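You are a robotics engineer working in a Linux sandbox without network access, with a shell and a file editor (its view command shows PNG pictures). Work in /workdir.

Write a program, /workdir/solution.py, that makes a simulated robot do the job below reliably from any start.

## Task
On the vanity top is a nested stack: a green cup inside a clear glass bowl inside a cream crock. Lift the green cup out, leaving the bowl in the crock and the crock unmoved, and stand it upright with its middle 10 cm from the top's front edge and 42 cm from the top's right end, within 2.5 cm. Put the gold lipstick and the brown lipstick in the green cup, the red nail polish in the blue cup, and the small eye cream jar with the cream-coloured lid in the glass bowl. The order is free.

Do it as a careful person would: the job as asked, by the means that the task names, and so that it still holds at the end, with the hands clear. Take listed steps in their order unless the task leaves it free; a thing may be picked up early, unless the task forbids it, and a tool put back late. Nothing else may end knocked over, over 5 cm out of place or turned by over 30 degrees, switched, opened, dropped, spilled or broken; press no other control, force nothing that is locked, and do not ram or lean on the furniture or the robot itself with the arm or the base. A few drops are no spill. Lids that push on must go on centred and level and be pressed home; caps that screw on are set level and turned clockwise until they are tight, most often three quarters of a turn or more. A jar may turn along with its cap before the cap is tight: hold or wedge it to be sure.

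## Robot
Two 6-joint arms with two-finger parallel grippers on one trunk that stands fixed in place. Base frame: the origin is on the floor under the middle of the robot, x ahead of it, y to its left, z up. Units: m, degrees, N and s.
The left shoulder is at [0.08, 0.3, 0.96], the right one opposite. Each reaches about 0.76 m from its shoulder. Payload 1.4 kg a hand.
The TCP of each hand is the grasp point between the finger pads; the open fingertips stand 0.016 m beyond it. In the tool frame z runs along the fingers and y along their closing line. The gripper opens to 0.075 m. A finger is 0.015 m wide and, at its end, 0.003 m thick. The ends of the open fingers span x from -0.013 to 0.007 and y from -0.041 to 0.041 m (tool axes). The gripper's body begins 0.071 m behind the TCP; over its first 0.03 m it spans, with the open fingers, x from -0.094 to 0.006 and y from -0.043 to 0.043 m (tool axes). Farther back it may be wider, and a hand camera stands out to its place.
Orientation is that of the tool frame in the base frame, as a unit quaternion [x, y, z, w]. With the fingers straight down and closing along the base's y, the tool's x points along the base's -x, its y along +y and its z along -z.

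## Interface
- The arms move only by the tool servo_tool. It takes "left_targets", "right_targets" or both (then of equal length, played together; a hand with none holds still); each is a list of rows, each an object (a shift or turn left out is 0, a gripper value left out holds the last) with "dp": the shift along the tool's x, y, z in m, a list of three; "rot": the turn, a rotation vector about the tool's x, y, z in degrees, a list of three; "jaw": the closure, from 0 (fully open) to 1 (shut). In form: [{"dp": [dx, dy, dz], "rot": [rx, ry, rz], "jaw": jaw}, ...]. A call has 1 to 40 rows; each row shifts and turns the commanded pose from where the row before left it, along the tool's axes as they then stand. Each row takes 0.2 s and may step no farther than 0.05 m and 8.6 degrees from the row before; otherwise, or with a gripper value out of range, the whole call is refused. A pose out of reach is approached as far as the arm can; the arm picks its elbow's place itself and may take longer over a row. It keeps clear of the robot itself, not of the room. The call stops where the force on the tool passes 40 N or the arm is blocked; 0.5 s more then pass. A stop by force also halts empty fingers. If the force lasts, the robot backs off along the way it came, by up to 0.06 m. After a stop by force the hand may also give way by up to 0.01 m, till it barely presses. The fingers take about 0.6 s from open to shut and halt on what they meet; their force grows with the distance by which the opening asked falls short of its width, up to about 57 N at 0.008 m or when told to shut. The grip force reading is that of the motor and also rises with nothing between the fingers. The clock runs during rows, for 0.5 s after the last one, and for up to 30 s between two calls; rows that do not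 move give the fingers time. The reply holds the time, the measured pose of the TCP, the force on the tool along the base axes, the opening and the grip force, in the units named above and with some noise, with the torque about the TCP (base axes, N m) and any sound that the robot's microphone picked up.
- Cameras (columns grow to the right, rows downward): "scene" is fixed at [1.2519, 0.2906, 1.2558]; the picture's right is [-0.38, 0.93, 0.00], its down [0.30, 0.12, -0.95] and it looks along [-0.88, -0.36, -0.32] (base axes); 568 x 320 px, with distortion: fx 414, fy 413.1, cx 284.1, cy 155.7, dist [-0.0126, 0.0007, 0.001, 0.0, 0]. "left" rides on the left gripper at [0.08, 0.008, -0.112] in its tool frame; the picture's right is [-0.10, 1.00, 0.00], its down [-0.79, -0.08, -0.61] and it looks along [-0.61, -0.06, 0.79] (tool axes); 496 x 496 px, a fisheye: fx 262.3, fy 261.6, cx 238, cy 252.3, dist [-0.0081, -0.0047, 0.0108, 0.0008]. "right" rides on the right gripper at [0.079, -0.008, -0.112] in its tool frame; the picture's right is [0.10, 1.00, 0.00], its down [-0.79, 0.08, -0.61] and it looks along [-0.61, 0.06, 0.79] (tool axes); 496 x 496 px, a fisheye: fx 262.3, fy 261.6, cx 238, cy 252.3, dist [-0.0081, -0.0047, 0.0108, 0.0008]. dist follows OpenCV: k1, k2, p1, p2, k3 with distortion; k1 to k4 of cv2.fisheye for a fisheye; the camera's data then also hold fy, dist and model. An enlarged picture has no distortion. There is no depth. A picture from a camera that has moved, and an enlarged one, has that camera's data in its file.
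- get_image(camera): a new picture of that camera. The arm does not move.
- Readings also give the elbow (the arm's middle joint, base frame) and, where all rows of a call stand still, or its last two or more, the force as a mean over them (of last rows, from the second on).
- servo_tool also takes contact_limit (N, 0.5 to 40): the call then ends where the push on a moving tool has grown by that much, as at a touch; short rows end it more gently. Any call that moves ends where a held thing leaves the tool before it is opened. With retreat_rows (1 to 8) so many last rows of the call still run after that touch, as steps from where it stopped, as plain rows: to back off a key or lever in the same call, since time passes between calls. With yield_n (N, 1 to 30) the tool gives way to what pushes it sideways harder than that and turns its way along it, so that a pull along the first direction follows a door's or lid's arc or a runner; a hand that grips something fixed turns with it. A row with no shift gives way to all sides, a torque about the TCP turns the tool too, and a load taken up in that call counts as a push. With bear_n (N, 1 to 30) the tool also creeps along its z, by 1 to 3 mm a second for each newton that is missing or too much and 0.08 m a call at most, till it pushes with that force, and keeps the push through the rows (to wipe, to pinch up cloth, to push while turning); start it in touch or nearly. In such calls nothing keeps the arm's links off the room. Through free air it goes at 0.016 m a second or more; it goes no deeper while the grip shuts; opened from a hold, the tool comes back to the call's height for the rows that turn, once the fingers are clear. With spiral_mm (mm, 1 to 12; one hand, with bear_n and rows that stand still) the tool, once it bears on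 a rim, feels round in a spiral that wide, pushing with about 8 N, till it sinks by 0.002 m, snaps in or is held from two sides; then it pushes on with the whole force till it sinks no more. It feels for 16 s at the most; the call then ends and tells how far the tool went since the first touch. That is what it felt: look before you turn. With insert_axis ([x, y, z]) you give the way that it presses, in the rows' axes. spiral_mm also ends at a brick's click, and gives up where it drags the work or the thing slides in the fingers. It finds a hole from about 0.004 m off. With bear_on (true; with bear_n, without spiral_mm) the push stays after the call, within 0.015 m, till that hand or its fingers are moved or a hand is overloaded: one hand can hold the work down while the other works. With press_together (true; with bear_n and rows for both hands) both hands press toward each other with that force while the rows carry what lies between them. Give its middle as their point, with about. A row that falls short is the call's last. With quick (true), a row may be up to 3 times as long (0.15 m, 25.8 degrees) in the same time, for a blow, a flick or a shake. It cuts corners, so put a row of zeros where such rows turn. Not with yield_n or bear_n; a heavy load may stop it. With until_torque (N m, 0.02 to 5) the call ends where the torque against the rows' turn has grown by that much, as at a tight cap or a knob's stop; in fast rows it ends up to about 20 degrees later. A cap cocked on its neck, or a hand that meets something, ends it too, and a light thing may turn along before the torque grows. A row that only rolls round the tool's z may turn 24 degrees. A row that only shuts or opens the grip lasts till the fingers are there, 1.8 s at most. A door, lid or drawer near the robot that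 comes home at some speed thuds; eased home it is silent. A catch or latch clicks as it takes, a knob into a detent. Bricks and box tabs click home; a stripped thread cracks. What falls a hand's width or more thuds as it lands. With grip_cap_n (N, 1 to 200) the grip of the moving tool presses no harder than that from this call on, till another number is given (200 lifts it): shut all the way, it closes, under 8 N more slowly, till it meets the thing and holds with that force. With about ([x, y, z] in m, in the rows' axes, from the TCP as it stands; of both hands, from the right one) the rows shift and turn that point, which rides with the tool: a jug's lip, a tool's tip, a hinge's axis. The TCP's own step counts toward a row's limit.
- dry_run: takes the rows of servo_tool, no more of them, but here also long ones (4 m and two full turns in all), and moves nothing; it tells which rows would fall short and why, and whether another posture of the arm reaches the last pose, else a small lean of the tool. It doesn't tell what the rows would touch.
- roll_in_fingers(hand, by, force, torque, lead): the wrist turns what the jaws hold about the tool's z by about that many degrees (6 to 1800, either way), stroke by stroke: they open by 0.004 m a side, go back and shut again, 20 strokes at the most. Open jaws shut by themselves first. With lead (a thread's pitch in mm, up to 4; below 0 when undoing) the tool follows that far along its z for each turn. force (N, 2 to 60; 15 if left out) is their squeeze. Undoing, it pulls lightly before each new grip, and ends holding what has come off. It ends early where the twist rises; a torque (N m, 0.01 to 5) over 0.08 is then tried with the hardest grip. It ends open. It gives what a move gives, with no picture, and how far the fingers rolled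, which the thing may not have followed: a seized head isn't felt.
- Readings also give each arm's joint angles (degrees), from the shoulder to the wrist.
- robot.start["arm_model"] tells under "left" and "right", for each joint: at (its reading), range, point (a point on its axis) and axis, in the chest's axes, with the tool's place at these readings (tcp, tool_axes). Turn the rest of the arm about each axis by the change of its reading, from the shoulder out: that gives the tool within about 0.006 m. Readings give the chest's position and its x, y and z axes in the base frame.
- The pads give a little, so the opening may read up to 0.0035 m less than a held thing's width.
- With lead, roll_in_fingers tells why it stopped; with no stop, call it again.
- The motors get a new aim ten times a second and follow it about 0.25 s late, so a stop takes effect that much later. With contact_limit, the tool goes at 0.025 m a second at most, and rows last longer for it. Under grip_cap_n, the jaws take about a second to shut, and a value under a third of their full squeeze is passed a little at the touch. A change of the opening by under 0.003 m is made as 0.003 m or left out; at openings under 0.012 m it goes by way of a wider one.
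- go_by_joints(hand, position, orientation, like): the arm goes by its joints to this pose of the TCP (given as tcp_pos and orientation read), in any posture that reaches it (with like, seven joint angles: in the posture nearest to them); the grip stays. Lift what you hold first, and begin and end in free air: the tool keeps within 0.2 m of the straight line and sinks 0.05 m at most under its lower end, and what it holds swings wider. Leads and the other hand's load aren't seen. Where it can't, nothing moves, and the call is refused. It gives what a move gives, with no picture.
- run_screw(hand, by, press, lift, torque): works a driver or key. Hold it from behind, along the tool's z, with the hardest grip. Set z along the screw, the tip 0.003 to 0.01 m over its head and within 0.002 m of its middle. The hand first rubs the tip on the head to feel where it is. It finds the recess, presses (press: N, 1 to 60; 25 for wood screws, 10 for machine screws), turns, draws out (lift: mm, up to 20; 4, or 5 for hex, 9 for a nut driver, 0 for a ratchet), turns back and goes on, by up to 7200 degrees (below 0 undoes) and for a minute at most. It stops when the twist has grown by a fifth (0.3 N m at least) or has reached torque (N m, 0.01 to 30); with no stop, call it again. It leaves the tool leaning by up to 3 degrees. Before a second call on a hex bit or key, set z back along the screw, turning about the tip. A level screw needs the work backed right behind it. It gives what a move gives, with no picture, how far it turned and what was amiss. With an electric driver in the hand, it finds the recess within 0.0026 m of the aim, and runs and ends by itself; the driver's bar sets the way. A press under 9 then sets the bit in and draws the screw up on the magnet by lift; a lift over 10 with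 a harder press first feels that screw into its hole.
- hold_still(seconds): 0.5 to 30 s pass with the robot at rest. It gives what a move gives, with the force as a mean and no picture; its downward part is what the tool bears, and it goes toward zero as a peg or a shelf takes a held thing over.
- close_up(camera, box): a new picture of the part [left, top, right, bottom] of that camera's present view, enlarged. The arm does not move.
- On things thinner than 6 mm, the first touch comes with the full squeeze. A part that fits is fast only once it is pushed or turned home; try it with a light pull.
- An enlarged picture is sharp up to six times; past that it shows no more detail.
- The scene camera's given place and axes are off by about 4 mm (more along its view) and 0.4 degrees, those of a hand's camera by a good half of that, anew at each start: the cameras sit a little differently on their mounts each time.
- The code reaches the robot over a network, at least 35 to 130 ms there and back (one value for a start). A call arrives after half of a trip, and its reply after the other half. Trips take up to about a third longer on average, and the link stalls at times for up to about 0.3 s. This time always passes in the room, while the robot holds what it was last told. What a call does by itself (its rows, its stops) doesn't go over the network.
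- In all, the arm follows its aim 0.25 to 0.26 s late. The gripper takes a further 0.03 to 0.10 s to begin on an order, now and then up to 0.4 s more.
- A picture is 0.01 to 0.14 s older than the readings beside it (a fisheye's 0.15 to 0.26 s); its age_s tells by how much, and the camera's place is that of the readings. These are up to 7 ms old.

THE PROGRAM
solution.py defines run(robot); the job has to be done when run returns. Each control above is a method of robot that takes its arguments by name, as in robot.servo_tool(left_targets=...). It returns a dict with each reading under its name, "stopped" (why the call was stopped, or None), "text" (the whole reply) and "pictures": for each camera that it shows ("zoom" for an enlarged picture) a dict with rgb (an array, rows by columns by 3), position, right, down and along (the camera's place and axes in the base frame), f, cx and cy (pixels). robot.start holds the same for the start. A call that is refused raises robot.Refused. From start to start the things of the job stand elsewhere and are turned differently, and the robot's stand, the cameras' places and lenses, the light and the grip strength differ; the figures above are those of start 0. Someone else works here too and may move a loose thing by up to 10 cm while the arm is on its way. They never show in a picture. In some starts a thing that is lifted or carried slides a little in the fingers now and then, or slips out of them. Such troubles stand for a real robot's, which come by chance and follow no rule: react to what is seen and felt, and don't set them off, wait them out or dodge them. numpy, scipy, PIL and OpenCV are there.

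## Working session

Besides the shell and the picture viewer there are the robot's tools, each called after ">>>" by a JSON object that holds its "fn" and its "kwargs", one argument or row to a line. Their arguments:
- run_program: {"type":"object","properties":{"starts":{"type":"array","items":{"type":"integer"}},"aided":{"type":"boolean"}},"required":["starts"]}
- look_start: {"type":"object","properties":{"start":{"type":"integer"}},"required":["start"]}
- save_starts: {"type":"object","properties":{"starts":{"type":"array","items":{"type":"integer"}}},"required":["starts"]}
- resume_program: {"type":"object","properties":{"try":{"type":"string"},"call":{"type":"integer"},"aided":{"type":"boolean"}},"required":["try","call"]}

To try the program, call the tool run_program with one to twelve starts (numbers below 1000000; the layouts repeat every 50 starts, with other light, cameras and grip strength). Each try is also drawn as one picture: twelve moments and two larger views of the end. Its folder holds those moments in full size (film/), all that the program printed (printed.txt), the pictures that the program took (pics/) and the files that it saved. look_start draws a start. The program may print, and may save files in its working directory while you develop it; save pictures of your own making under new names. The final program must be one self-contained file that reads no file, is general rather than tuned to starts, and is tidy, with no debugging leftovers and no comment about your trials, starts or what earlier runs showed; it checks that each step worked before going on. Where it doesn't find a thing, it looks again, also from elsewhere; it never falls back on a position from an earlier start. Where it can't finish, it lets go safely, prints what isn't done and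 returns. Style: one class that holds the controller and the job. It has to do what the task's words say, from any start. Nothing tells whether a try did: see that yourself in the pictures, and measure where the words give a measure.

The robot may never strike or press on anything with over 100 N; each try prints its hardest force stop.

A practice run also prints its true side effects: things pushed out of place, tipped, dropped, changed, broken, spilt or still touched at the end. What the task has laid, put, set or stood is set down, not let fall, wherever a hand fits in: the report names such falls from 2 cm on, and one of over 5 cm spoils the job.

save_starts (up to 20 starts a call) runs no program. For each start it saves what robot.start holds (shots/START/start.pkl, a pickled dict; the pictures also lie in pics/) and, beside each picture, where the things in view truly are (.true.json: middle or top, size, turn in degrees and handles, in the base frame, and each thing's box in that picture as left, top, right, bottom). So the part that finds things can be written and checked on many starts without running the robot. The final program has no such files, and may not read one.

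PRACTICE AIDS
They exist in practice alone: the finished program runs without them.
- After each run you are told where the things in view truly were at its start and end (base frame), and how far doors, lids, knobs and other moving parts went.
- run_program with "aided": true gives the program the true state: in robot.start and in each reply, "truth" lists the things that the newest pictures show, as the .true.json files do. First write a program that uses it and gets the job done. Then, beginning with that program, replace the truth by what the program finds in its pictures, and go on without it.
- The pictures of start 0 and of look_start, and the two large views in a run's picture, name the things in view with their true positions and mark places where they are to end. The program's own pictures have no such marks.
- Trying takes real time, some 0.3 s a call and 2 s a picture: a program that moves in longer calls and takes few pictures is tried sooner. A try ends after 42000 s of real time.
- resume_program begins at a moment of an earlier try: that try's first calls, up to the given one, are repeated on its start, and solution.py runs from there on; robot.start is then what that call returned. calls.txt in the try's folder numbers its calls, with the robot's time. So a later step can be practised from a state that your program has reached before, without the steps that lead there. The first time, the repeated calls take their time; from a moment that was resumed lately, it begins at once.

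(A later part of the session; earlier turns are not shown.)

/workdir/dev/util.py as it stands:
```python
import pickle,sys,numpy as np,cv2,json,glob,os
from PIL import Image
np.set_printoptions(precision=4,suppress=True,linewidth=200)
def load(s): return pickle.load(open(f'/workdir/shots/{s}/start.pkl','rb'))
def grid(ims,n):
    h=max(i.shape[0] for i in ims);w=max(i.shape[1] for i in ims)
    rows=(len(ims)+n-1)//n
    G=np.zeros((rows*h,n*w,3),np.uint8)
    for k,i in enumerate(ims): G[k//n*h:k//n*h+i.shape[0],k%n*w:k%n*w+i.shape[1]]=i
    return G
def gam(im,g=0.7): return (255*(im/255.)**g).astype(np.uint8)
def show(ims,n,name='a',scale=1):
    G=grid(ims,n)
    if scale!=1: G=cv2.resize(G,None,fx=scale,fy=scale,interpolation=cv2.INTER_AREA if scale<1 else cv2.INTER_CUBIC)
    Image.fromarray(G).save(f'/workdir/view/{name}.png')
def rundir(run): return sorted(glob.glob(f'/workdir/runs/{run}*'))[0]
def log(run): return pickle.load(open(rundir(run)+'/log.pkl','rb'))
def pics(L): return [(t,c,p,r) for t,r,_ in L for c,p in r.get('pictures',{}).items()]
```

>>> {"fn": "run_program", "kwargs": {
  "starts": [144,145,148,131,133,137,60,73],
  "aided": true
}}

```text
start 144: the program ran to its end; ended at 333 s after 139 calls; force stops 0; side effects: none; picture: runs/030_start144/film.png
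truly, at the start (base frame, m): tumbler middle [0.636, -0.099, 0.92], turned -135.0 degrees; right vanity top top [0.643, -0.064, 0.86], turned -135.0 degrees; eye cream jar middle [0.523, -0.014, 0.878], turned -135.0 degrees; glass blending bowl middle [0.636, -0.099, 0.892], turned -135.0 degrees; lipstick middle [0.566, 0.057, 0.893], turned -135.0 degrees; nail polish bottle middle [0.389, -0.12, 0.878], turned -135.0 degrees; rinse cup middle [0.487, -0.209, 0.908], turned -70.0 degrees; lipstick middle [0.445, -0.064, 0.893], turned -135.0 degrees; nail polish cap middle [0.389, -0.12, 0.913], turned -135.0 degrees; lipstick cap middle [0.445, -0.064, 0.91], turned -135.0 degrees; lipstick cap middle [0.566, 0.057, 0.91], turned -135.0 degrees; eye cream jar lid middle [0.523, -0.014, 0.893], turned -135.0 degrees; right vanity drawer middle [0.568, -0.105, 0.705], slid to 0.0 (shut 0.0, open 0.328); right tip-out tray middle [0.734, 0.277, 0.717], turned to -0.0 degrees (shut 0.0, open 40.0); salt crock middle [0.636, -0.099, 0.898], turned -135.0 degrees
truly, at the end (base frame, m): tumbler middle [0.663, 0.115, 0.908], turned -97.0 degrees; right vanity top top [0.643, -0.064, 0.86], turned -135.0 degrees; eye cream jar middle [0.634, -0.099, 0.9], turned -162.0 degrees; glass blending bowl middle [0.636, -0.099, 0.891], turned -135.0 degrees; lipstick middle [0.663, 0.107, 0.921], turned -128.0 degrees; rinse cup middle [0.487, -0.209, 0.908], turned -70.0 degrees; lipstick cap middle [0.654, 0.132, 0.943], turned -110.0 degrees; eye cream jar lid middle [0.635, -0.098, 0.915], turned -162.0 degrees; room spray button middle [0.783, -0.32, 1.114], slid to -0.0 (shut 0.0, open 0.003); salt crock middle [0.636, -0.099, 0.898], turned -135.0 degrees
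truly, parts that move: right vanity drawer slides from 0 (shut) to 328 (open) mm: 0 at the start, 0 to 0 on the way, 0 at the end; right tip-out tray turns from 0 (shut) to 40 (open) degrees: -0 at the start, -0 to -0 on the way, -0 at the end; detangler spray button slides from 0 (shut) to 6 (open) mm: -0 at the start, -0 to -0 on the way, -0 at the end; room spray button slides from 0 (shut) to 3 (open) mm: -0 at the start, -0 to -0 on the way, -0 at the end; curl mist spray button slides from 0 (shut) to 6 (open) mm: -0 at the start, -0 to -0 on the way, -0 at the end

start 145: the program ran to its end; ended at 341 s after 136 calls; force stops 0; side effects: none; picture: runs/030_start145/film.png
truly, at the start (base frame, m): tumbler middle [0.636, -0.099, 0.92], turned -135.0 degrees; right vanity top top [0.643, -0.064, 0.86], turned -135.0 degrees; eye cream jar middle [0.523, -0.014, 0.878], turned -135.0 degrees; glass blending bowl middle [0.636, -0.099, 0.892], turned -135.0 degrees; lipstick middle [0.566, 0.057, 0.893], turned -135.0 degrees; nail polish bottle middle [0.389, -0.12, 0.878], turned -135.0 degrees; rinse cup middle [0.501, -0.194, 0.908], turned 139.0 degrees; lipstick middle [0.445, -0.064, 0.893], turned -135.0 degrees; nail polish cap middle [0.389, -0.12, 0.913], turned -135.0 degrees; lipstick cap middle [0.445, -0.064, 0.91], turned -135.0 degrees; lipstick cap middle [0.566, 0.057, 0.91], turned -135.0 degrees; salt crock middle [0.636, -0.099, 0.898], turned -135.0 degrees; eye cream jar lid middle [0.523, -0.014, 0.893], turned -135.0 degrees; right vanity drawer middle [0.568, -0.105, 0.705], slid to 0.0 (shut 0.0, open 0.328); right tip-out tray middle [0.734, 0.277, 0.717], turned to -0.0 degrees (shut 0.0, open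 40.0); room spray middle [0.783, -0.32, 0.981], turned -175.0 degrees
truly, at the end (base frame, m): tumbler middle [0.666, 0.114, 0.908], turned -103.0 degrees; right vanity top top [0.643, -0.064, 0.86], turned -135.0 degrees; eye cream jar middle [0.637, -0.097, 0.896], turned -162.0 degrees; glass blending bowl middle [0.636, -0.099, 0.892], turned -135.0 degrees; lipstick middle [0.666, 0.106, 0.922], turned -129.0 degrees; rinse cup middle [0.501, -0.195, 0.908], turned 139.0 degrees; lipstick cap middle [0.663, 0.131, 0.94], turned -86.0 degrees; eye cream jar lid middle [0.64, -0.094, 0.91], turned -162.0 degrees; room spray button middle [0.783, -0.32, 1.114], slid to -0.0 (shut 0.0, open 0.003); salt crock middle [0.636, -0.099, 0.898], turned -135.0 degrees; room spray middle [0.783, -0.32, 0.981], turned -175.0 degrees
truly, parts that move: right vanity drawer slides from 0 (shut) to 328 (open) mm: 0 at the start, 0 to 0 on the way, 0 at the end; right tip-out tray turns from 0 (shut) to 40 (open) degrees: -0 at the start, -0 to -0 on the way, -0 at the end; room spray button slides from 0 (shut) to 3 (open) mm: -0 at the start, -0 to -0 on the way, -0 at the end; detangler spray button slides from 0 (shut) to 6 (open) mm: -0 at the start, -0 to -0 on the way, -0 at the end; curl mist spray button slides from 0 (shut) to 6 (open) mm: -0 at the start, -0 to -0 on the way, -0 at the end

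start 148: the program ran to its end; ended at 351 s after 134 calls; force stops 0; side effects: none; picture: runs/030_start148/film.png
truly, at the start (base frame, m): tumbler middle [0.601, -0.064, 0.92], turned -135.0 degrees; right vanity top top [0.608, -0.028, 0.86], turned -135.0 degrees; eye cream jar middle [0.488, 0.021, 0.878], turned -135.0 degrees; lipstick middle [0.53, 0.092, 0.893], turned -135.0 degrees; nail polish bottle middle [0.354, -0.085, 0.878], turned -135.0 degrees; rinse cup middle [0.454, -0.171, 0.908], turned -133.0 degrees; lipstick middle [0.41, -0.028, 0.893], turned -135.0 degrees; nail polish cap middle [0.354, -0.085, 0.913], turned -135.0 degrees; lipstick cap middle [0.53, 0.092, 0.91], turned -135.0 degrees; lipstick cap middle [0.41, -0.028, 0.91], turned -135.0 degrees; eye cream jar lid middle [0.488, 0.021, 0.893], turned -135.0 degrees; salt crock middle [0.601, -0.064, 0.898], turned -135.0 degrees; right vanity drawer middle [0.532, -0.069, 0.705], slid to 0.0 (shut 0.0, open 0.328); right tip-out tray middle [0.698, 0.313, 0.717], turned to -0.0 degrees (shut 0.0, open 40.0); room spray middle [0.748, -0.284, 0.981], turned -175.0 degrees; detangler spray middle [0.785, -0.222, 0.974], turned -110.0 degrees
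truly, at the end (base frame, m): tumbler middle [0.628, 0.152, 0.908], turned -124.0 degrees; right vanity top top [0.608, -0.028, 0.86], turned -135.0 degrees; eye cream jar middle [0.599, -0.064, 0.895], turned -162.0 degrees; glass blending bowl middle [0.601, -0.064, 0.892], turned -135.0 degrees; lipstick middle [0.631, 0.158, 0.921], turned -113.0 degrees; rinse cup middle [0.454, -0.171, 0.908], turned -133.0 degrees; lipstick middle [0.613, 0.141, 0.926], turned -85.0 degrees; lipstick cap middle [0.61, 0.144, 0.943], turned -85.0 degrees; lipstick cap middle [0.639, 0.159, 0.936], turned -113.0 degrees; room spray button middle [0.748, -0.284, 1.114], slid to -0.0 (shut 0.0, open 0.003); room spray middle [0.748, -0.284, 0.981], turned -175.0 degrees; eye cream jar lid middle [0.599, -0.064, 0.91], turned -162.0 degrees; salt crock middle [0.601, -0.064, 0.898], turned -135.0 degrees
truly, parts that move: right vanity drawer slides from 0 (shut) to 328 (open) mm: 0 at the start, 0 to 0 on the way, 0 at the end; right tip-out tray turns from 0 (shut) to 40 (open) degrees: -0 at the start, -0 to -0 on the way, -0 at the end; room spray button slides from 0 (shut) to 3 (open) mm: -0 at the start, -0 to -0 on the way, -0 at the end; detangler spray button slides from 0 (shut) to 6 (open) mm: -0 at the start, -0 to -0 on the way, -0 at the end; curl mist spray button slides from 0 (shut) to 6 (open) mm: -0 at the start, -0 to -0 on the way, -0 at the end

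start 131: the program ran to its end; ended at 329 s after 136 calls; force stops 0; side effects: none; picture: runs/030_start131/film.png
truly, at the start (base frame, m): tumbler middle [0.636, -0.099, 0.92], turned -135.0 degrees; right vanity top top [0.643, -0.064, 0.86], turned -135.0 degrees; eye cream jar middle [0.523, -0.014, 0.878], turned -135.0 degrees; glass blending bowl middle [0.636, -0.099, 0.892], turned -135.0 degrees; lipstick middle [0.566, 0.057, 0.893], turned -135.0 degrees; nail polish bottle middle [0.389, -0.12, 0.878], turned -135.0 degrees; rinse cup middle [0.506, -0.196, 0.908], turned 144.0 degrees; lipstick middle [0.445, -0.064, 0.893], turned -135.0 degrees; nail polish cap middle [0.389, -0.12, 0.913], turned -135.0 degrees; lipstick cap middle [0.445, -0.064, 0.91], turned -135.0 degrees; lipstick cap middle [0.566, 0.057, 0.91], turned -135.0 degrees; salt crock middle [0.636, -0.099, 0.898], turned -135.0 degrees; eye cream jar lid middle [0.523, -0.014, 0.893], turned -135.0 degrees; right vanity drawer middle [0.568, -0.105, 0.705], slid to 0.0 (shut 0.0, open 0.328); right tip-out tray middle [0.734, 0.277, 0.717], turned to -0.0 degrees (shut 0.0, open 40.0); room spray middle [0.783, -0.32, 0.981], turned -175.0 degrees
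truly, at the end (base frame, m): tumbler middle [0.661, 0.115, 0.908], turned -95.0 degrees; right vanity top top [0.643, -0.064, 0.86], turned -135.0 degrees; eye cream jar middle [0.633, -0.098, 0.9], turned -163.0 degrees; glass blending bowl middle [0.636, -0.099, 0.891], turned -135.0 degrees; rinse cup middle [0.506, -0.196, 0.908], turned 144.0 degrees; lipstick middle [0.666, 0.115, 0.926], turned -113.0 degrees; lipstick cap middle [0.643, 0.123, 0.943], turned -129.0 degrees; eye cream jar lid middle [0.633, -0.097, 0.915], turned -163.0 degrees; room spray button middle [0.783, -0.32, 1.114], slid to -0.0 (shut 0.0, open 0.003); salt crock middle [0.636, -0.099, 0.898], turned -135.0 degrees; lipstick cap middle [0.663, 0.116, 0.943], turned -113.0 degrees; room spray middle [0.783, -0.32, 0.981], turned -175.0 degrees
truly, parts that move: right vanity drawer slides from 0 (shut) to 328 (open) mm: 0 at the start, 0 to 0 on the way, 0 at the end; right tip-out tray turns from 0 (shut) to 40 (open) degrees: -0 at the start, -0 to -0 on the way, -0 at the end; room spray button slides from 0 (shut) to 3 (open) mm: -0 at the start, -0 to -0 on the way, -0 at the end; detangler spray button slides from 0 (shut) to 6 (open) mm: -0 at the start, -0 to -0 on the way, -0 at the end; curl mist spray button slides from 0 (shut) to 6 (open) mm: -0 at the start, -0 to -0 on the way, -0 at the end

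start 133: the program ran to its end; ended at 326 s after 135 calls; force stops 0; side effects: none; picture: runs/030_start133/film.png
truly, at the start (base frame, m): tumbler middle [0.636, -0.099, 0.92], turned -135.0 degrees; right vanity top top [0.643, -0.064, 0.86], turned -135.0 degrees; eye cream jar middle [0.523, -0.014, 0.878], turned -135.0 degrees; glass blending bowl middle [0.636, -0.099, 0.892], turned -135.0 degrees; lipstick middle [0.566, 0.057, 0.893], turned -135.0 degrees; nail polish bottle middle [0.389, -0.12, 0.878], turned -135.0 degrees; rinse cup middle [0.465, -0.192, 0.908], turned -20.0 degrees; lipstick middle [0.445, -0.064, 0.893], turned -135.0 degrees; nail polish cap middle [0.389, -0.12, 0.913], turned -135.0 degrees; lipstick cap middle [0.445, -0.064, 0.91], turned -135.0 degrees; lipstick cap middle [0.566, 0.057, 0.91], turned -135.0 degrees; salt crock middle [0.636, -0.099, 0.898], turned -135.0 degrees; eye cream jar lid middle [0.523, -0.014, 0.893], turned -135.0 degrees; right vanity drawer middle [0.568, -0.105, 0.705], slid to 0.0 (shut 0.0, open 0.328); right tip-out tray middle [0.734, 0.277, 0.717], turned to -0.0 degrees (shut 0.0, open 40.0); room spray middle [0.783, -0.32, 0.981], turned -175.0 degrees
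truly, at the end (base frame, m): tumbler middle [0.666, 0.116, 0.908], turned -102.0 degrees; right vanity top top [0.643, -0.064, 0.86], turned -135.0 degrees; eye cream jar middle [0.637, -0.098, 0.899], turned -160.0 degrees; glass blending bowl middle [0.636, -0.099, 0.891], turned -135.0 degrees; rinse cup middle [0.465, -0.192, 0.908], turned -21.0 degrees; lipstick middle [0.664, 0.107, 0.924], turned -119.0 degrees; lipstick cap middle [0.648, 0.126, 0.943], turned -118.0 degrees; eye cream jar lid middle [0.636, -0.099, 0.914], turned -160.0 degrees; lipstick cap middle [0.657, 0.105, 0.939], turned -119.0 degrees; room spray button middle [0.783, -0.32, 1.114], slid to -0.0 (shut 0.0, open 0.003); salt crock middle [0.636, -0.099, 0.898], turned -135.0 degrees
truly, parts that move: right vanity drawer slides from 0 (shut) to 328 (open) mm: 0 at the start, 0 to 0 on the way, 0 at the end; right tip-out tray turns from 0 (shut) to 40 (open) degrees: -0 at the start, -0 to -0 on the way, -0 at the end; room spray button slides from 0 (shut) to 3 (open) mm: -0 at the start, -0 to -0 on the way, -0 at the end; detangler spray button slides from 0 (shut) to 6 (open) mm: -0 at the start, -0 to -0 on the way, -0 at the end; curl mist spray button slides from 0 (shut) to 6 (open) mm: -0 at the start, -0 to -0 on the way, -0 at the end

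start 137: the program ran to its end; ended at 349 s after 141 calls; force stops 0; side effects: none; picture: runs/030_start137/film.png
truly, at the start (base frame, m): tumbler middle [0.636, -0.099, 0.92], turned -135.0 degrees; right vanity top top [0.643, -0.064, 0.86], turned -135.0 degrees; eye cream jar middle [0.523, -0.014, 0.878], turned -135.0 degrees; glass blending bowl middle [0.636, -0.099, 0.892], turned -135.0 degrees; lipstick middle [0.566, 0.057, 0.893], turned -135.0 degrees; nail polish bottle middle [0.389, -0.12, 0.878], turned -135.0 degrees; rinse cup middle [0.503, -0.19, 0.908], turned -178.0 degrees; lipstick middle [0.445, -0.064, 0.893], turned -135.0 degrees; nail polish cap middle [0.389, -0.12, 0.913], turned -135.0 degrees; lipstick cap middle [0.445, -0.064, 0.91], turned -135.0 degrees; lipstick cap middle [0.566, 0.057, 0.91], turned -135.0 degrees; eye cream jar lid middle [0.523, -0.014, 0.893], turned -135.0 degrees; salt crock middle [0.636, -0.099, 0.898], turned -135.0 degrees; right vanity drawer middle [0.568, -0.105, 0.705], slid to 0.0 (shut 0.0, open 0.328); right tip-out tray middle [0.734, 0.277, 0.717], turned to -0.0 degrees (shut 0.0, open 40.0); room spray middle [0.783, -0.32, 0.981], turned -175.0 degrees
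truly, at the end (base frame, m): tumbler middle [0.666, 0.114, 0.908], turned -101.0 degrees; right vanity top top [0.643, -0.064, 0.86], turned -135.0 degrees; eye cream jar middle [0.635, -0.101, 0.902], turned -161.0 degrees; glass blending bowl middle [0.636, -0.099, 0.891], turned -135.0 degrees; lipstick middle [0.677, 0.114, 0.922], turned -127.0 degrees; rinse cup middle [0.503, -0.19, 0.908], turned -178.0 degrees; eye cream jar lid middle [0.637, -0.104, 0.916], turned -161.0 degrees; lipstick cap middle [0.662, 0.119, 0.943], turned -109.0 degrees; room spray button middle [0.783, -0.32, 1.114], slid to -0.0 (shut 0.0, open 0.003)
truly, parts that move: right vanity drawer slides from 0 (shut) to 328 (open) mm: 0 at the start, 0 to 0 on the way, 0 at the end; right tip-out tray turns from 0 (shut) to 40 (open) degrees: -0 at the start, -0 to -0 on the way, -0 at the end; room spray button slides from 0 (shut) to 3 (open) mm: -0 at the start, -0 to -0 on the way, -0 at the end; detangler spray button slides from 0 (shut) to 6 (open) mm: -0 at the start, -0 to -0 on the way, -0 at the end; curl mist spray button slides from 0 (shut) to 6 (open) mm: -0 at the start, -0 to -0 on the way, -0 at the end

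start 60: the program ran to its end; ended at 394 s after 159 calls; force stops 0; side effects: none; picture: runs/030_start60/film.png
truly, at the start (base frame, m): tumbler middle [0.707, -0.028, 0.92], turned -135.0 degrees; right vanity top top [0.714, 0.007, 0.86], turned -135.0 degrees; eye cream jar middle [0.594, 0.057, 0.878], turned -135.0 degrees; glass blending bowl middle [0.707, -0.028, 0.892], turned -135.0 degrees; lipstick middle [0.636, 0.127, 0.893], turned -135.0 degrees; nail polish bottle middle [0.46, -0.049, 0.878], turned -135.0 degrees; rinse cup middle [0.571, -0.141, 0.908], turned -171.0 degrees; lipstick middle [0.516, 0.007, 0.893], turned -135.0 degrees; nail polish cap middle [0.46, -0.05, 0.913], turned -135.0 degrees; lipstick cap middle [0.636, 0.127, 0.91], turned -135.0 degrees; eye cream jar lid middle [0.594, 0.057, 0.893], turned -135.0 degrees; lipstick cap middle [0.516, 0.007, 0.91], turned -135.0 degrees; right vanity drawer middle [0.638, -0.034, 0.705], slid to 0.0 (shut 0.0, open 0.328); salt crock middle [0.707, -0.028, 0.898], turned -135.0 degrees; right tip-out tray middle [0.805, 0.348, 0.717], turned to -0.0 degrees (shut 0.0, open 40.0)
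truly, at the end (base frame, m): tumbler middle [0.735, 0.186, 0.908], turned -154.0 degrees; right vanity top top [0.714, 0.007, 0.86], turned -135.0 degrees; eye cream jar middle [0.706, -0.029, 0.899], turned -159.0 degrees; glass blending bowl middle [0.707, -0.028, 0.891], turned -135.0 degrees; rinse cup middle [0.57, -0.141, 0.908], turned -171.0 degrees; lipstick cap middle [0.714, 0.189, 0.947], turned -109.0 degrees; folded bath towel middle [0.461, -0.815, 1.064], turned -136.0 degrees; folded bath towel middle [0.457, -0.81, 1.161], turned -133.0 degrees
truly, parts that move: right vanity drawer slides from 0 (shut) to 328 (open) mm: 0 at the start, 0 to 0 on the way, 0 at the end; right tip-out tray turns from 0 (shut) to 40 (open) degrees: -0 at the start, -0 to -0 on the way, -0 at the end; room spray button slides from 0 (shut) to 3 (open) mm: -0 at the start, -0 to -0 on the way, -0 at the end; detangler spray button slides from 0 (shut) to 6 (open) mm: -0 at the start, -0 to -0 on the way, -0 at the end; curl mist spray button slides from 0 (shut) to 6 (open) mm: -0 at the start, -0 to -0 on the way, -0 at the end
Mishap: the right arm stopped: stopped in row 5 (right hand): the held thing left the tool; the commanded pose is now the measured one.

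start 73: the program ran to its end; ended at 360 s after 148 calls; force stops 0; side effects: none; picture: runs/030_start73/film.png
truly, at the start (base frame, m): tumbler middle [0.672, -0.064, 0.92], turned -135.0 degrees; right vanity top top [0.679, -0.028, 0.86], turned -135.0 degrees; eye cream jar middle [0.559, 0.021, 0.878], turned -135.0 degrees; glass blending bowl middle [0.672, -0.064, 0.892], turned -135.0 degrees; lipstick middle [0.601, 0.092, 0.893], turned -135.0 degrees; nail polish bottle middle [0.424, -0.085, 0.878], turned -135.0 degrees; rinse cup middle [0.505, -0.15, 0.908], turned 88.0 degrees; lipstick middle [0.481, -0.028, 0.893], turned -135.0 degrees; nail polish cap middle [0.424, -0.085, 0.913], turned -135.0 degrees; lipstick cap middle [0.481, -0.028, 0.91], turned -135.0 degrees; lipstick cap middle [0.601, 0.092, 0.91], turned -135.0 degrees; eye cream jar lid middle [0.559, 0.021, 0.893], turned -135.0 degrees; right vanity drawer middle [0.603, -0.069, 0.705], slid to 0.0 (shut 0.0, open 0.328); salt crock middle [0.672, -0.064, 0.898], turned -135.0 degrees; right tip-out tray middle [0.769, 0.313, 0.717], turned to -0.0 degrees (shut 0.0, open 40.0); room spray middle [0.819, -0.284, 0.981], turned -175.0 degrees
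truly, at the end (base frame, m): tumbler middle [0.702, 0.149, 0.908], turned -98.0 degrees; right vanity top top [0.679, -0.028, 0.86], turned -135.0 degrees; eye cream jar middle [0.669, -0.063, 0.901], turned -163.0 degrees; glass blending bowl middle [0.672, -0.064, 0.891], turned -135.0 degrees; rinse cup middle [0.505, -0.15, 0.908], turned 88.0 degrees; lipstick cap middle [0.697, 0.166, 0.942], turned -90.0 degrees
truly, parts that move: right vanity drawer slides from 0 (shut) to 328 (open) mm: 0 at the start, 0 to 0 on the way, 0 at the end; right tip-out tray turns from 0 (shut) to 40 (open) degrees: -0 at the start, -0 to -0 on the way, -0 at the end; room spray button slides from 0 (shut) to 3 (open) mm: -0 at the start, -0 to -0 on the way, -0 at the end; detangler spray button slides from 0 (shut) to 6 (open) mm: -0 at the start, -0 to -0 on the way, -0 at the end; curl mist spray button slides from 0 (shut) to 6 (open) mm: -0 at the start, -0 to -0 on the way, -0 at the end
Mishap: something is in the way of the left hand.
```

```bash
cd /workdir/dev; grep -n "^GRIP_FORCE" job.py; python sm.py 030 1 2>&1 | cut -c1-330
```

```text
10:GRIP_FORCE = 50
== 030_start131 136 calls
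 cup-goal 53:-4,3/4 55:-4,0/4 56:-3,2/4 58:-1,3 59:-3,2
  {'salt crocck': [0, 0], 'rinse cupup': [0, 0]} tilts {'eye r': (4, 0.88), 'lips0': (11, 0.891), 'naile': (0, 0.864), 'lips1': (1, 0.882)}
  believed cup-goal [[1.0, 2.0], [0.0, -1.0], [1.0, -3.0], [-1.0, 2.0]] goal err [-3. -3.]
  plans nail polish right 0.6 [18 0.058 -0 0 0 ] 6.7 [ 0 0 12 0.01 0  | green cup right 4.5 [70 0.077 0 0 0 ] 3.7 [15 0 12 -0.003 0  | gold lipstick left 2.3 [50 0.061 0 0 0 ] 8.4 [0 7 0 0.015 5  | brown lipstick left 2.1 [46 0.061 -0 0 0 ] 8.0 [ 0 7 12 0.01 9  | jar right 1.4 [38 0.03 -0 0 0 ] 3.7 [-15 0 12 0.004 0 
== 030_start133 135 calls
 cup-goal 59:-5,4/3 60:-1,3/4 62:2,3
  {'salt crocck': [0, 0], 'rinse cupup': [0, 0]} tilts {'eye r': (3, 0.88), 'lips0': (25, 0.887), 'naile': (0, 0.864), 'lips1': (1, 0.88)}
  believed cup-goal [[2.0, 3.0], [2.0, 0.0], [2.0, -0.0], [2.0, 2.0]] goal err [ 0. -3.]
  plans nail polish right 0.7 [18 0.058 -0 0 0 ] 6.5 [0 0 0 0.01 0  | green cup left 7.9 [66 0.077 0 0 10 ] 0.5 [ 0 0 0 -0.003 0  | gold lipstick left 2.3 [50 0.061 0 0 0 ] 8.3 [0 7 0 0.015 5  | brown lipstick left 2.2 [46 0.061 -0 0 0 ] 8.1 [-15 7 12 0.01 9  | jar right 1.5 [42 0.03 -0 0 0 ] 4.6 [-15 0 12 0.004 0 
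== 030_start137 141 calls
 cup-goal 62:-4,5/3 64:-3,5/3 65:0,2/5 66:1,2/5 67:2,1
  {'salt crocck': [0, 0], 'rinse cupup': [0, 0]} tilts {'eye r': (11, 0.88), 'lips0': (16, 0.892), 'naile': (0, 0.864), 'lips1': (1, 0.882)}
  believed cup-goal [[4.0, -2.0], [4.0, -2.0], [3.0, -1.0], [3.0, 1.0]] goal err [5. 1.]
  plans nail polish right 0.6 [18 0.058 0 0 0 ] 6.7 [ 0 0 12 0.01 0  | green cup left 8.9 [66 0.077 0 0 10 ] 0.5 [ 0 0 0 -0.003 0  | gold lipstick left 2.3 [50 0.061 0 0 0 ] 8.6 [0 7 0 0.015 5  | brown lipstick left 2.8 [58 0.061 -0 0 0 ] 15.4 [ 0 0 0 0.022 13  | jar right 1.6 [46 0.03 -0 0 0 ] 4.7 [-15 0 12 0.01 0 
== 030_start144 139 calls
 cup-goal 51:-5,-1/3 57:-5,-2/3 58:-2,0/4 60:0,2 61:-1,2
  {'salt crocck': [0, 0], 'rinse cupup': [0, 0]} tilts {'eye r': (3, 0.88), 'lips0': (16, 0.891), 'naile': (0, 0.864), 'lips1': (1, 0.88)}
  believed cup-goal [[2.0, 1.0], [2.0, 0.0], [1.0, 0.0], [0.0, 2.0]] goal err [-2. -4.]
  plans nail polish right 0.6 [18 0.058 0 0 0 ] 6.6 [ 0 0 12 0.01 0  | green cup right 4.4 [70 0.077 0 0 0 ] 5.0 [15 0 12 -0.003 0  | gold lipstick left 2.3 [50 0.061 0 0 0 ] 8.5 [0 7 0 0.015 5  | brown lipstick left 3.3 [62 0.061 -0 0 0 ] 13.6 [-15 0 0 0.022 12  | jar right 1.4 [42 0.03 -0 0 0 ] 3.9 [-15 0 12 0.004 0 
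== 030_start145 136 calls
 cup-goal 57:-3,3/3 58:0,2/4 60:2,1
  {'salt crocck': [0, 0], 'rinse cupup': [0, -1]} tilts {'eye r': (17, 0.871), 'lips0': (22, 0.889), 'naile': (0, 0.864), 'lips1': (1, 0.885)}
  believed cup-goal [[4.0, -0.0], [4.0, -1.0], [6.0, -1.0], [4.0, 1.0]] goal err [-2. -2.]
  plans nail polish right 0.6 [18 0.058 -0 0 0 ] 6.7 [ 0 0 12 0.01 0  | green cup left 7.7 [66 0.077 0 0 10 ] 0.5 [ 0 0 0 -0.003 0  | gold lipstick left 2.3 [50 0.061 0 0 0 ] 8.4 [0 7 0 0.015 5  | brown lipstick left 2.9 [58 0.061 0 0 0 ] 14.1 [-15 0 0 0.022 12  | jar right 1.4 [42 0.03 -0 0 0 ] 4.0 [-15 0 12 0.004 0 
== 030_start148 134 calls
 cup-goal 55:-3,3/5 56:-6,4/4 57:-4,3/5 59:-1,3
  {'salt crocck': [0, 0], 'rinse cupup': [0, 0]} tilts {'eye r': (1, 0.876), 'lips0': (13, 0.891), 'naile': (0, 0.864), 'lips1': (1, 0.882)}
  believed cup-goal [[4.0, 0.0], [3.0, -1.0], [3.0, -1.0], [2.0, 2.0]] goal err [-6. -2.]
  plans nail polish right 0.6 [18 0.058 -0 0 0 ] 5.9 [0 0 0 0.01 0  | green cup left 4.5 [62 0.077 0 0 0 ] 0.5 [ 0 0 0 -0.003 0  | gold lipstick left 2.0 [42 0.061 0 0 0 ] 8.1 [0 7 0 0.015 5  | brown lipstick left 2.5 [50 0.061 -0 0 0 ] 16.5 [15 0 0 0.022 13  | jar right 1.3 [38 0.03 -0 0 0 ] 3.1 [-15 0 12 0.004 0 
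== 030_start60 159 calls
 cup-goal 81:5,3/6 82:0,2
  {'salt crocck': [0, 0], 'rinse cupup': [-1, 0]} tilts {'eye r': (4, 0.88), 'lips0': (4, 0.897), 'naile': (0, 0.864), 'lips1': (1, 0.883)}
  believed cup-goal [[-27.0, -216.0], [3.0, 2.0], [6.0, 1.0], [5.0, 0.0], [2.0, 2.0]] goal err [-0.  4.]
       !! 25 stopped in row 5 (right hand): the held thing left the tool; the commanded pose is now the measured one ['time: 66.1', 'stopped in row 5 (right hand): the held t
    MISHAP put call 25 the right arm stopped: stopped in row 5 (right hand): the held thing left the tool; the commanded pose is now the measured one
  plans nail polish right 1.0 [38 0.058 -0 0 0 ] 8.3 [ 0 -7 12 0.01 0  | nail polish right 15.3 [60 0.058 2 25 0 ] 13.3 [ 0 -14 0 0.015 0  | green cup left 17.0 [78 0.077 -0 0 10 ] 10.3 [ 0 -6 0 -0.003 0  | gold lipstick left 2.5 [54 0.061 0 0 0 ] 9.8 [ 0 7 12 0.015 5  | brown lipstick left 3.3 [62 0.061 -0 0 0 ] 15.6 [ 0 7 0 0.
== 030_start73 148 calls
 cup-goal 70:-5,3/3 72:-4,1/3 73:-1,1/5 74:0,1/4 75:2,0
  {'salt crocck': [0, 0], 'rinse cupup': [0, 0]} tilts {'eye r': (6, 0.881), 'lips0': (21, 0.89), 'naile': (0, 0.864), 'lips1': (1, 0.882)}
  believed cup-goal [[-25.0, -215.0], [5.0, 0.0], [4.0, -1.0], [4.0, -1.0], [5.0, 1.0]] goal err [-1.  0.]
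    account 1 [('crock', [666.3, -58.5, 860.0], 0, None, [0.83, 0.86]), ('green cup', [667.1, -58.1, 872.0], 0, None, [0.61, 0.93]), ('blue cup', [498.7, -145.6, 860.0], 0, N
    MISHAP pick call 49 something is in the way of the left hand
  plans nail polish right 0.8 [18 0.058 0 0 0 ] 6.7 [ 0 0 12 0.01 0  | green cup left 12.3 [66 0.077 0 0 10 ] 0.6 [ 0 0 0 -0.003 0  | green cup left 16.6 [70 0.077 0 0 10 ] 0.8 [ 0 0 0 -0.003 0  | gold lipstick left 2.6 [58 0.061 0 0 0 ] 8.9 [0 7 0 0.015 5  | brown lipstick left 3.3 [62 0.061 0 0 0 ] 13.5 [15 7 0 0.022 10  | jar
```

```bash
cd /workdir/dev; cat util.py; cat dbg.py; cat x0.py; nproc
```

```text
import pickle,sys,numpy as np,cv2,json,glob,os
from PIL import Image
np.set_printoptions(precision=4,suppress=True,linewidth=200)
def load(s): return pickle.load(open(f'/workdir/shots/{s}/start.pkl','rb'))
def grid(ims,n):
    h=max(i.shape[0] for i in ims);w=max(i.shape[1] for i in ims)
    rows=(len(ims)+n-1)//n
    G=np.zeros((rows*h,n*w,3),np.uint8)
    for k,i in enumerate(ims): G[k//n*h:k//n*h+i.shape[0],k%n*w:k%n*w+i.shape[1]]=i
    return G
def gam(im,g=0.7): return (255*(im/255.)**g).astype(np.uint8)
def show(ims,n,name='a',scale=1):
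    G=grid(ims,n)
    if scale!=1: G=cv2.resize(G,None,fx=scale,fy=scale,interpolation=cv2.INTER_AREA if scale<1 else cv2.INTER_CUBIC)
    Image.fromarray(G).save(f'/workdir/view/{name}.png')
def rundir(run): return sorted(glob.glob(f'/workdir/runs/{run}*'))[0]
def log(run): return pickle.load(open(rundir(run)+'/log.pkl','rb'))
def pics(L): return [(t,c,p,r) for t,r,_ in L for c,p in r.get('pictures',{}).items()]


# ---- debug harness ----
import pickle, time, traceback
np.set_printoptions(precision=4, suppress=True, linewidth=200)
_LOG = open('log.txt', 'w'); _DATA = []; _T0 = time.time()
def say(*a): print(*a, file=_LOG, flush=True)
TN={'tumbler':'green cup','rinse cup':'blue cup','nail polish bottle':'nail polish','eye cream jar':'jar','salt crock':'crock'}
def true_things(truth):
    out={};top=[np.array(t['top']) for t in truth if t['name']=='right vanity top'][0]
    for t in truth:
        n=TN.get(t['name'])
        if t['name']=='lipstick': n='gold lipstick' if t['centre'][0]>top[0]-0.13 else 'brown lipstick'
        if n: out[n]=make_thing(n,t['centre'][:2]+[t['foot_top_z'][0]])
    u=np.array([-1,-1,0])/2**.5; v=np.array([1,-1,0])/2**.5
    return out,Record(name='top',pos=top+0.28*u-0.21*v,rot=np.array([v,-u,UP]).T,trace=trace_top,parts=[])
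class Spy:
    def __init__(s,r): s.r=r; s.start=r.start; s.Refused=r.Refused; s.n=0; s.last=r.start; s.truth=None
    def __getattr__(s,k):
        def f(**kw):
            res=getattr(s.r,k)(**kw); s.n+=1
            if 'left_width' in res: s.last=res
            if res.get('pictures'): s.truth=res.get('truth')
            if res.get('stopped') or 'sound' in res.get('text','') or 'heard' in res.get('text',''): say('   !!',s.n,res.get('stopped'),[l for l in res['text'].split('\n') if not l.startswith(('left','right','chest','truth'))])
            _DATA.append((k,kw,res)); return res
        return f
def mm(v): return (np.asarray(v)*1000).round(1).tolist()
def overlay(view,things,extra=()):
    im=(255*(np.clip(view.rgb,0,255)/255)**0.8).astype(np.uint8)
    cs,_=cv2.findContours(view.clear,cv2.RETR_LIST,cv2.CHAIN_APPROX_SIMPLE); cv2.drawContours(im,cs,-1,(255,0,255),1)
    for t in things:
        e=edge_evidence(view,t,[o for o in things if o.parts],2)
        if e is None: continue
        ok=(e.strength*(abs(e.where)<1.5)).sum(1)>0.2
        for p,o in zip(project(view,e.points),ok): cv2.circle(im,tuple(np.round(p*16).astype(int)),14,(0,255,0) if o else (255,0,0),-1,cv2.LINE_AA,4)
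    for p in extra: cv2.circle(im,tuple(np.round(p*16).astype(int)),12,(255,255,0),-1,cv2.LINE_AA,4)
    return im
import copy
def strip(o):
    if isinstance(o,Record) and hasattr(o,'trace'): o.trace=o.trace if isinstance(o.trace,str) else o.trace.__name__
def snapshot(j):
    S={k:v for k,v in vars(j).items() if k not in('robot','known')}
    keep=[a.lens_view for a in j.arms]
    for a in j.arms: a.lens_view=None
    S=copy.deepcopy(S)
    for a,l in zip(j.arms,keep): a.lens_view=l
    for b in list(S['belief'].bodies.values())+list(S['things'].values())+[S['top']]: strip(b)
    return S
def restore(j,S):
    keep=[a.lens_view for a in j.arms]; vars(j).update(copy.deepcopy(S))
    for a,l in zip(j.arms,keep): a.lens_view=l
    for b in list(j.belief.bodies.values())+list(j.things.values())+[j.top]:
        if isinstance(getattr(b,'trace',None),str): b.trace=globals()[b.trace]
_SN=[]
class Dbg(VanityJob):
    k=0
    def drive(s,arm,path,pace=0.025):
        a0=arm.angles.copy(); super().drive(arm,path,pace)
        t=tool_of(arm); e=difference(t,chain(arm,path[-1])[0])
        say('  drive',s.robot.n,arm.name[0],'err(tool)',mm(e[:3]@t[:3,:3]),'dq',np.degrees(path[-1]-a0).round(1).tolist(),'eq',np.degrees(arm.angles-path[-1]).round(2).tolist(),'load',round(float(arm.load),2),'F',s.robot.last[arm.name+'_wrist_force'])
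    def jaws(s,arm,o):
        super().jaws(arm,o); say('  jaws',s.robot.n,round(o,4),'->',arm.opening,s.robot.last[arm.name+'_grasp_force'])
    def settle(s,arm,pose,tolerance=0.0012,nudges=6):
        n=s.robot.n; super().settle(arm,pose,tolerance,nudges); t=tool_of(arm); e=difference(t,pose)
        say(' settle',s.robot.n-n,mm(e[:3]@t[:3,:3]),np.degrees(e[3:]).round(1))
    def hand_view(s,arm):
        _SN.append((s.k+1,arm.name,s.robot.n,snapshot(s))); l=arm.lens; v=super().hand_view(arm); v.arm=arm; v.before=tool_of(arm)
        if l is not arm.lens: say(' lens',arm.name,mm((arm.lens-l)[:3,3]))
        return v
    def doubt(s,v):
        b=s.missing(); super().doubt(v)
        if b!=s.missing(): say('DOUBT',[n for n in s.missing() if n not in b])
    def scene_view(s):
        _SN.append((s.k+1,'scene',s.robot.n,snapshot(s))); return super().scene_view()
    def register(s,v,roughly=0.0,needed=None):
        ok=super().register(v,roughly,needed); s.k+=1; arm=getattr(v,'arm',None); ex=()
        F=' '.join(f'{n[:5]}:{a:.1f}/{b:.2f}' for n,(a,b) in v.found.items() if a>0.1)
        say('look',s.k,'call',s.robot.n,arm.name if arm else 'scene','ROUGH' if roughly else '','ok' if ok else 'FAIL',F,(needed.name,mm(needed.pos[:2])) if needed else '',*(('jump',mm(difference(tool_of(arm),v.before)[:3])) if arm else ()))
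        if arm and arm.held:
            h=arm.grasp.seat; pad=np.linalg.inv(h)@np.r_[arm.grasp.pad,1]
            say('   hold',getattr(v,'hold',None),'pad',mm([np.hypot(*pad[:2]),pad[2]]),'pitch',np.degrees(np.arctan2(-h[0,2],-h[2,2])).round(1),'y',mm(h[1,3]),'centre',mm((tool_of(arm)@h)[:3,3]+(tool_of(arm)@h)[:3,2]*{'nail polish':.018,'jar':.018,'green cup':.048}.get(arm.held.name,.033)),'w',arm.opening)
            ex=np.vstack([project(v,outline(arm.held,p,v.camera.pos,0.004)[0]) for p in arm.held.parts])
        if s.robot.truth:
            new=[(x['name'][:9],x['centre'],x['tilt']) for x in s.robot.truth if (x['name'] in TN or x['name'] in('lipstick','glass blending bowl')) and (x['name'],x['centre']) not in s.known]
            if new: say('   truth',new)
            s.known+=[(x['name'],x.get('centre')) for x in s.robot.truth]
        cv2.imwrite(f'v{s.k:02d}.jpg',overlay(v,s.landmarks()+([s.top] if s.top else []),ex)[...,::-1]); return ok
    def account(s,views,*a):
        t=time.time(); b=s.missing(); s.entered=[]; super().account(views,*a)
        new=[(n,mm(x.pos),round(float(np.degrees(np.arccos(min(1,x.rot[2,2]))))),x.within,np.round(support(views,x,s.landmarks(n)),2).tolist()) for n,x in s.things.items() if n in s.entered]
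        for i,v in enumerate(views[-1:]):
            if new: cv2.imwrite(f'a{s.k:02d}.jpg',overlay(v,[t for t in s.things.values() if not t.lost])[...,::-1])
        if new or s.missing(): say('account',len(views),new,'missing',s.missing(),round(time.time()-t,1),'s')
    def plan_grasp(s,thing,*a):
        t=time.time(); p=super().plan_grasp(thing,*a)
        if not p: say('PLAN none',thing.name); return p
        say('PLAN',thing.name,p.arm.name,round(p.cost,1),np.array(p.note),round(p.release.cost,1),np.hstack(p.release.note),round(time.time()-t,1),'s'); return p
    def state(s): say('MAP',{n[:5]:mm(t.pos[:2]) for n,t in s.things.items()},'goal',s.top and mm((s.top.pos+s.top.rot@GOAL)[:2]))
    def enter(s,t,sp):
        s.entered=getattr(s,'entered',[])+[t.name]; super().enter(t,sp)
    def attempt(s,step,*a):
        def f(*a):
            try: step(*a)
            except (RuntimeError,s.robot.Refused) as e: say('MISHAP',step.__name__,'call',s.robot.n,e); raise
        return super().attempt(f,*a)
    def carry(s,t):
        s.state(); super().carry(t)
    def search_vessel(s,views,name):
        r=super().search_vessel(views,name)
        if r: say('  within',name,mm(s.things[name].seat[:3,3]),mm(s.things[name].seat[:3,2]*0.07))
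        return r
    def way_down(s,arm,place):
        p=s.plan_release(arm,arm.held,np.linalg.inv(arm.grasp.seat),place); say(' way',round(p.cost,1),np.hstack(p.note))
        if not np.isfinite(p.cost): raise RuntimeError('no way down')
        return p
2
```

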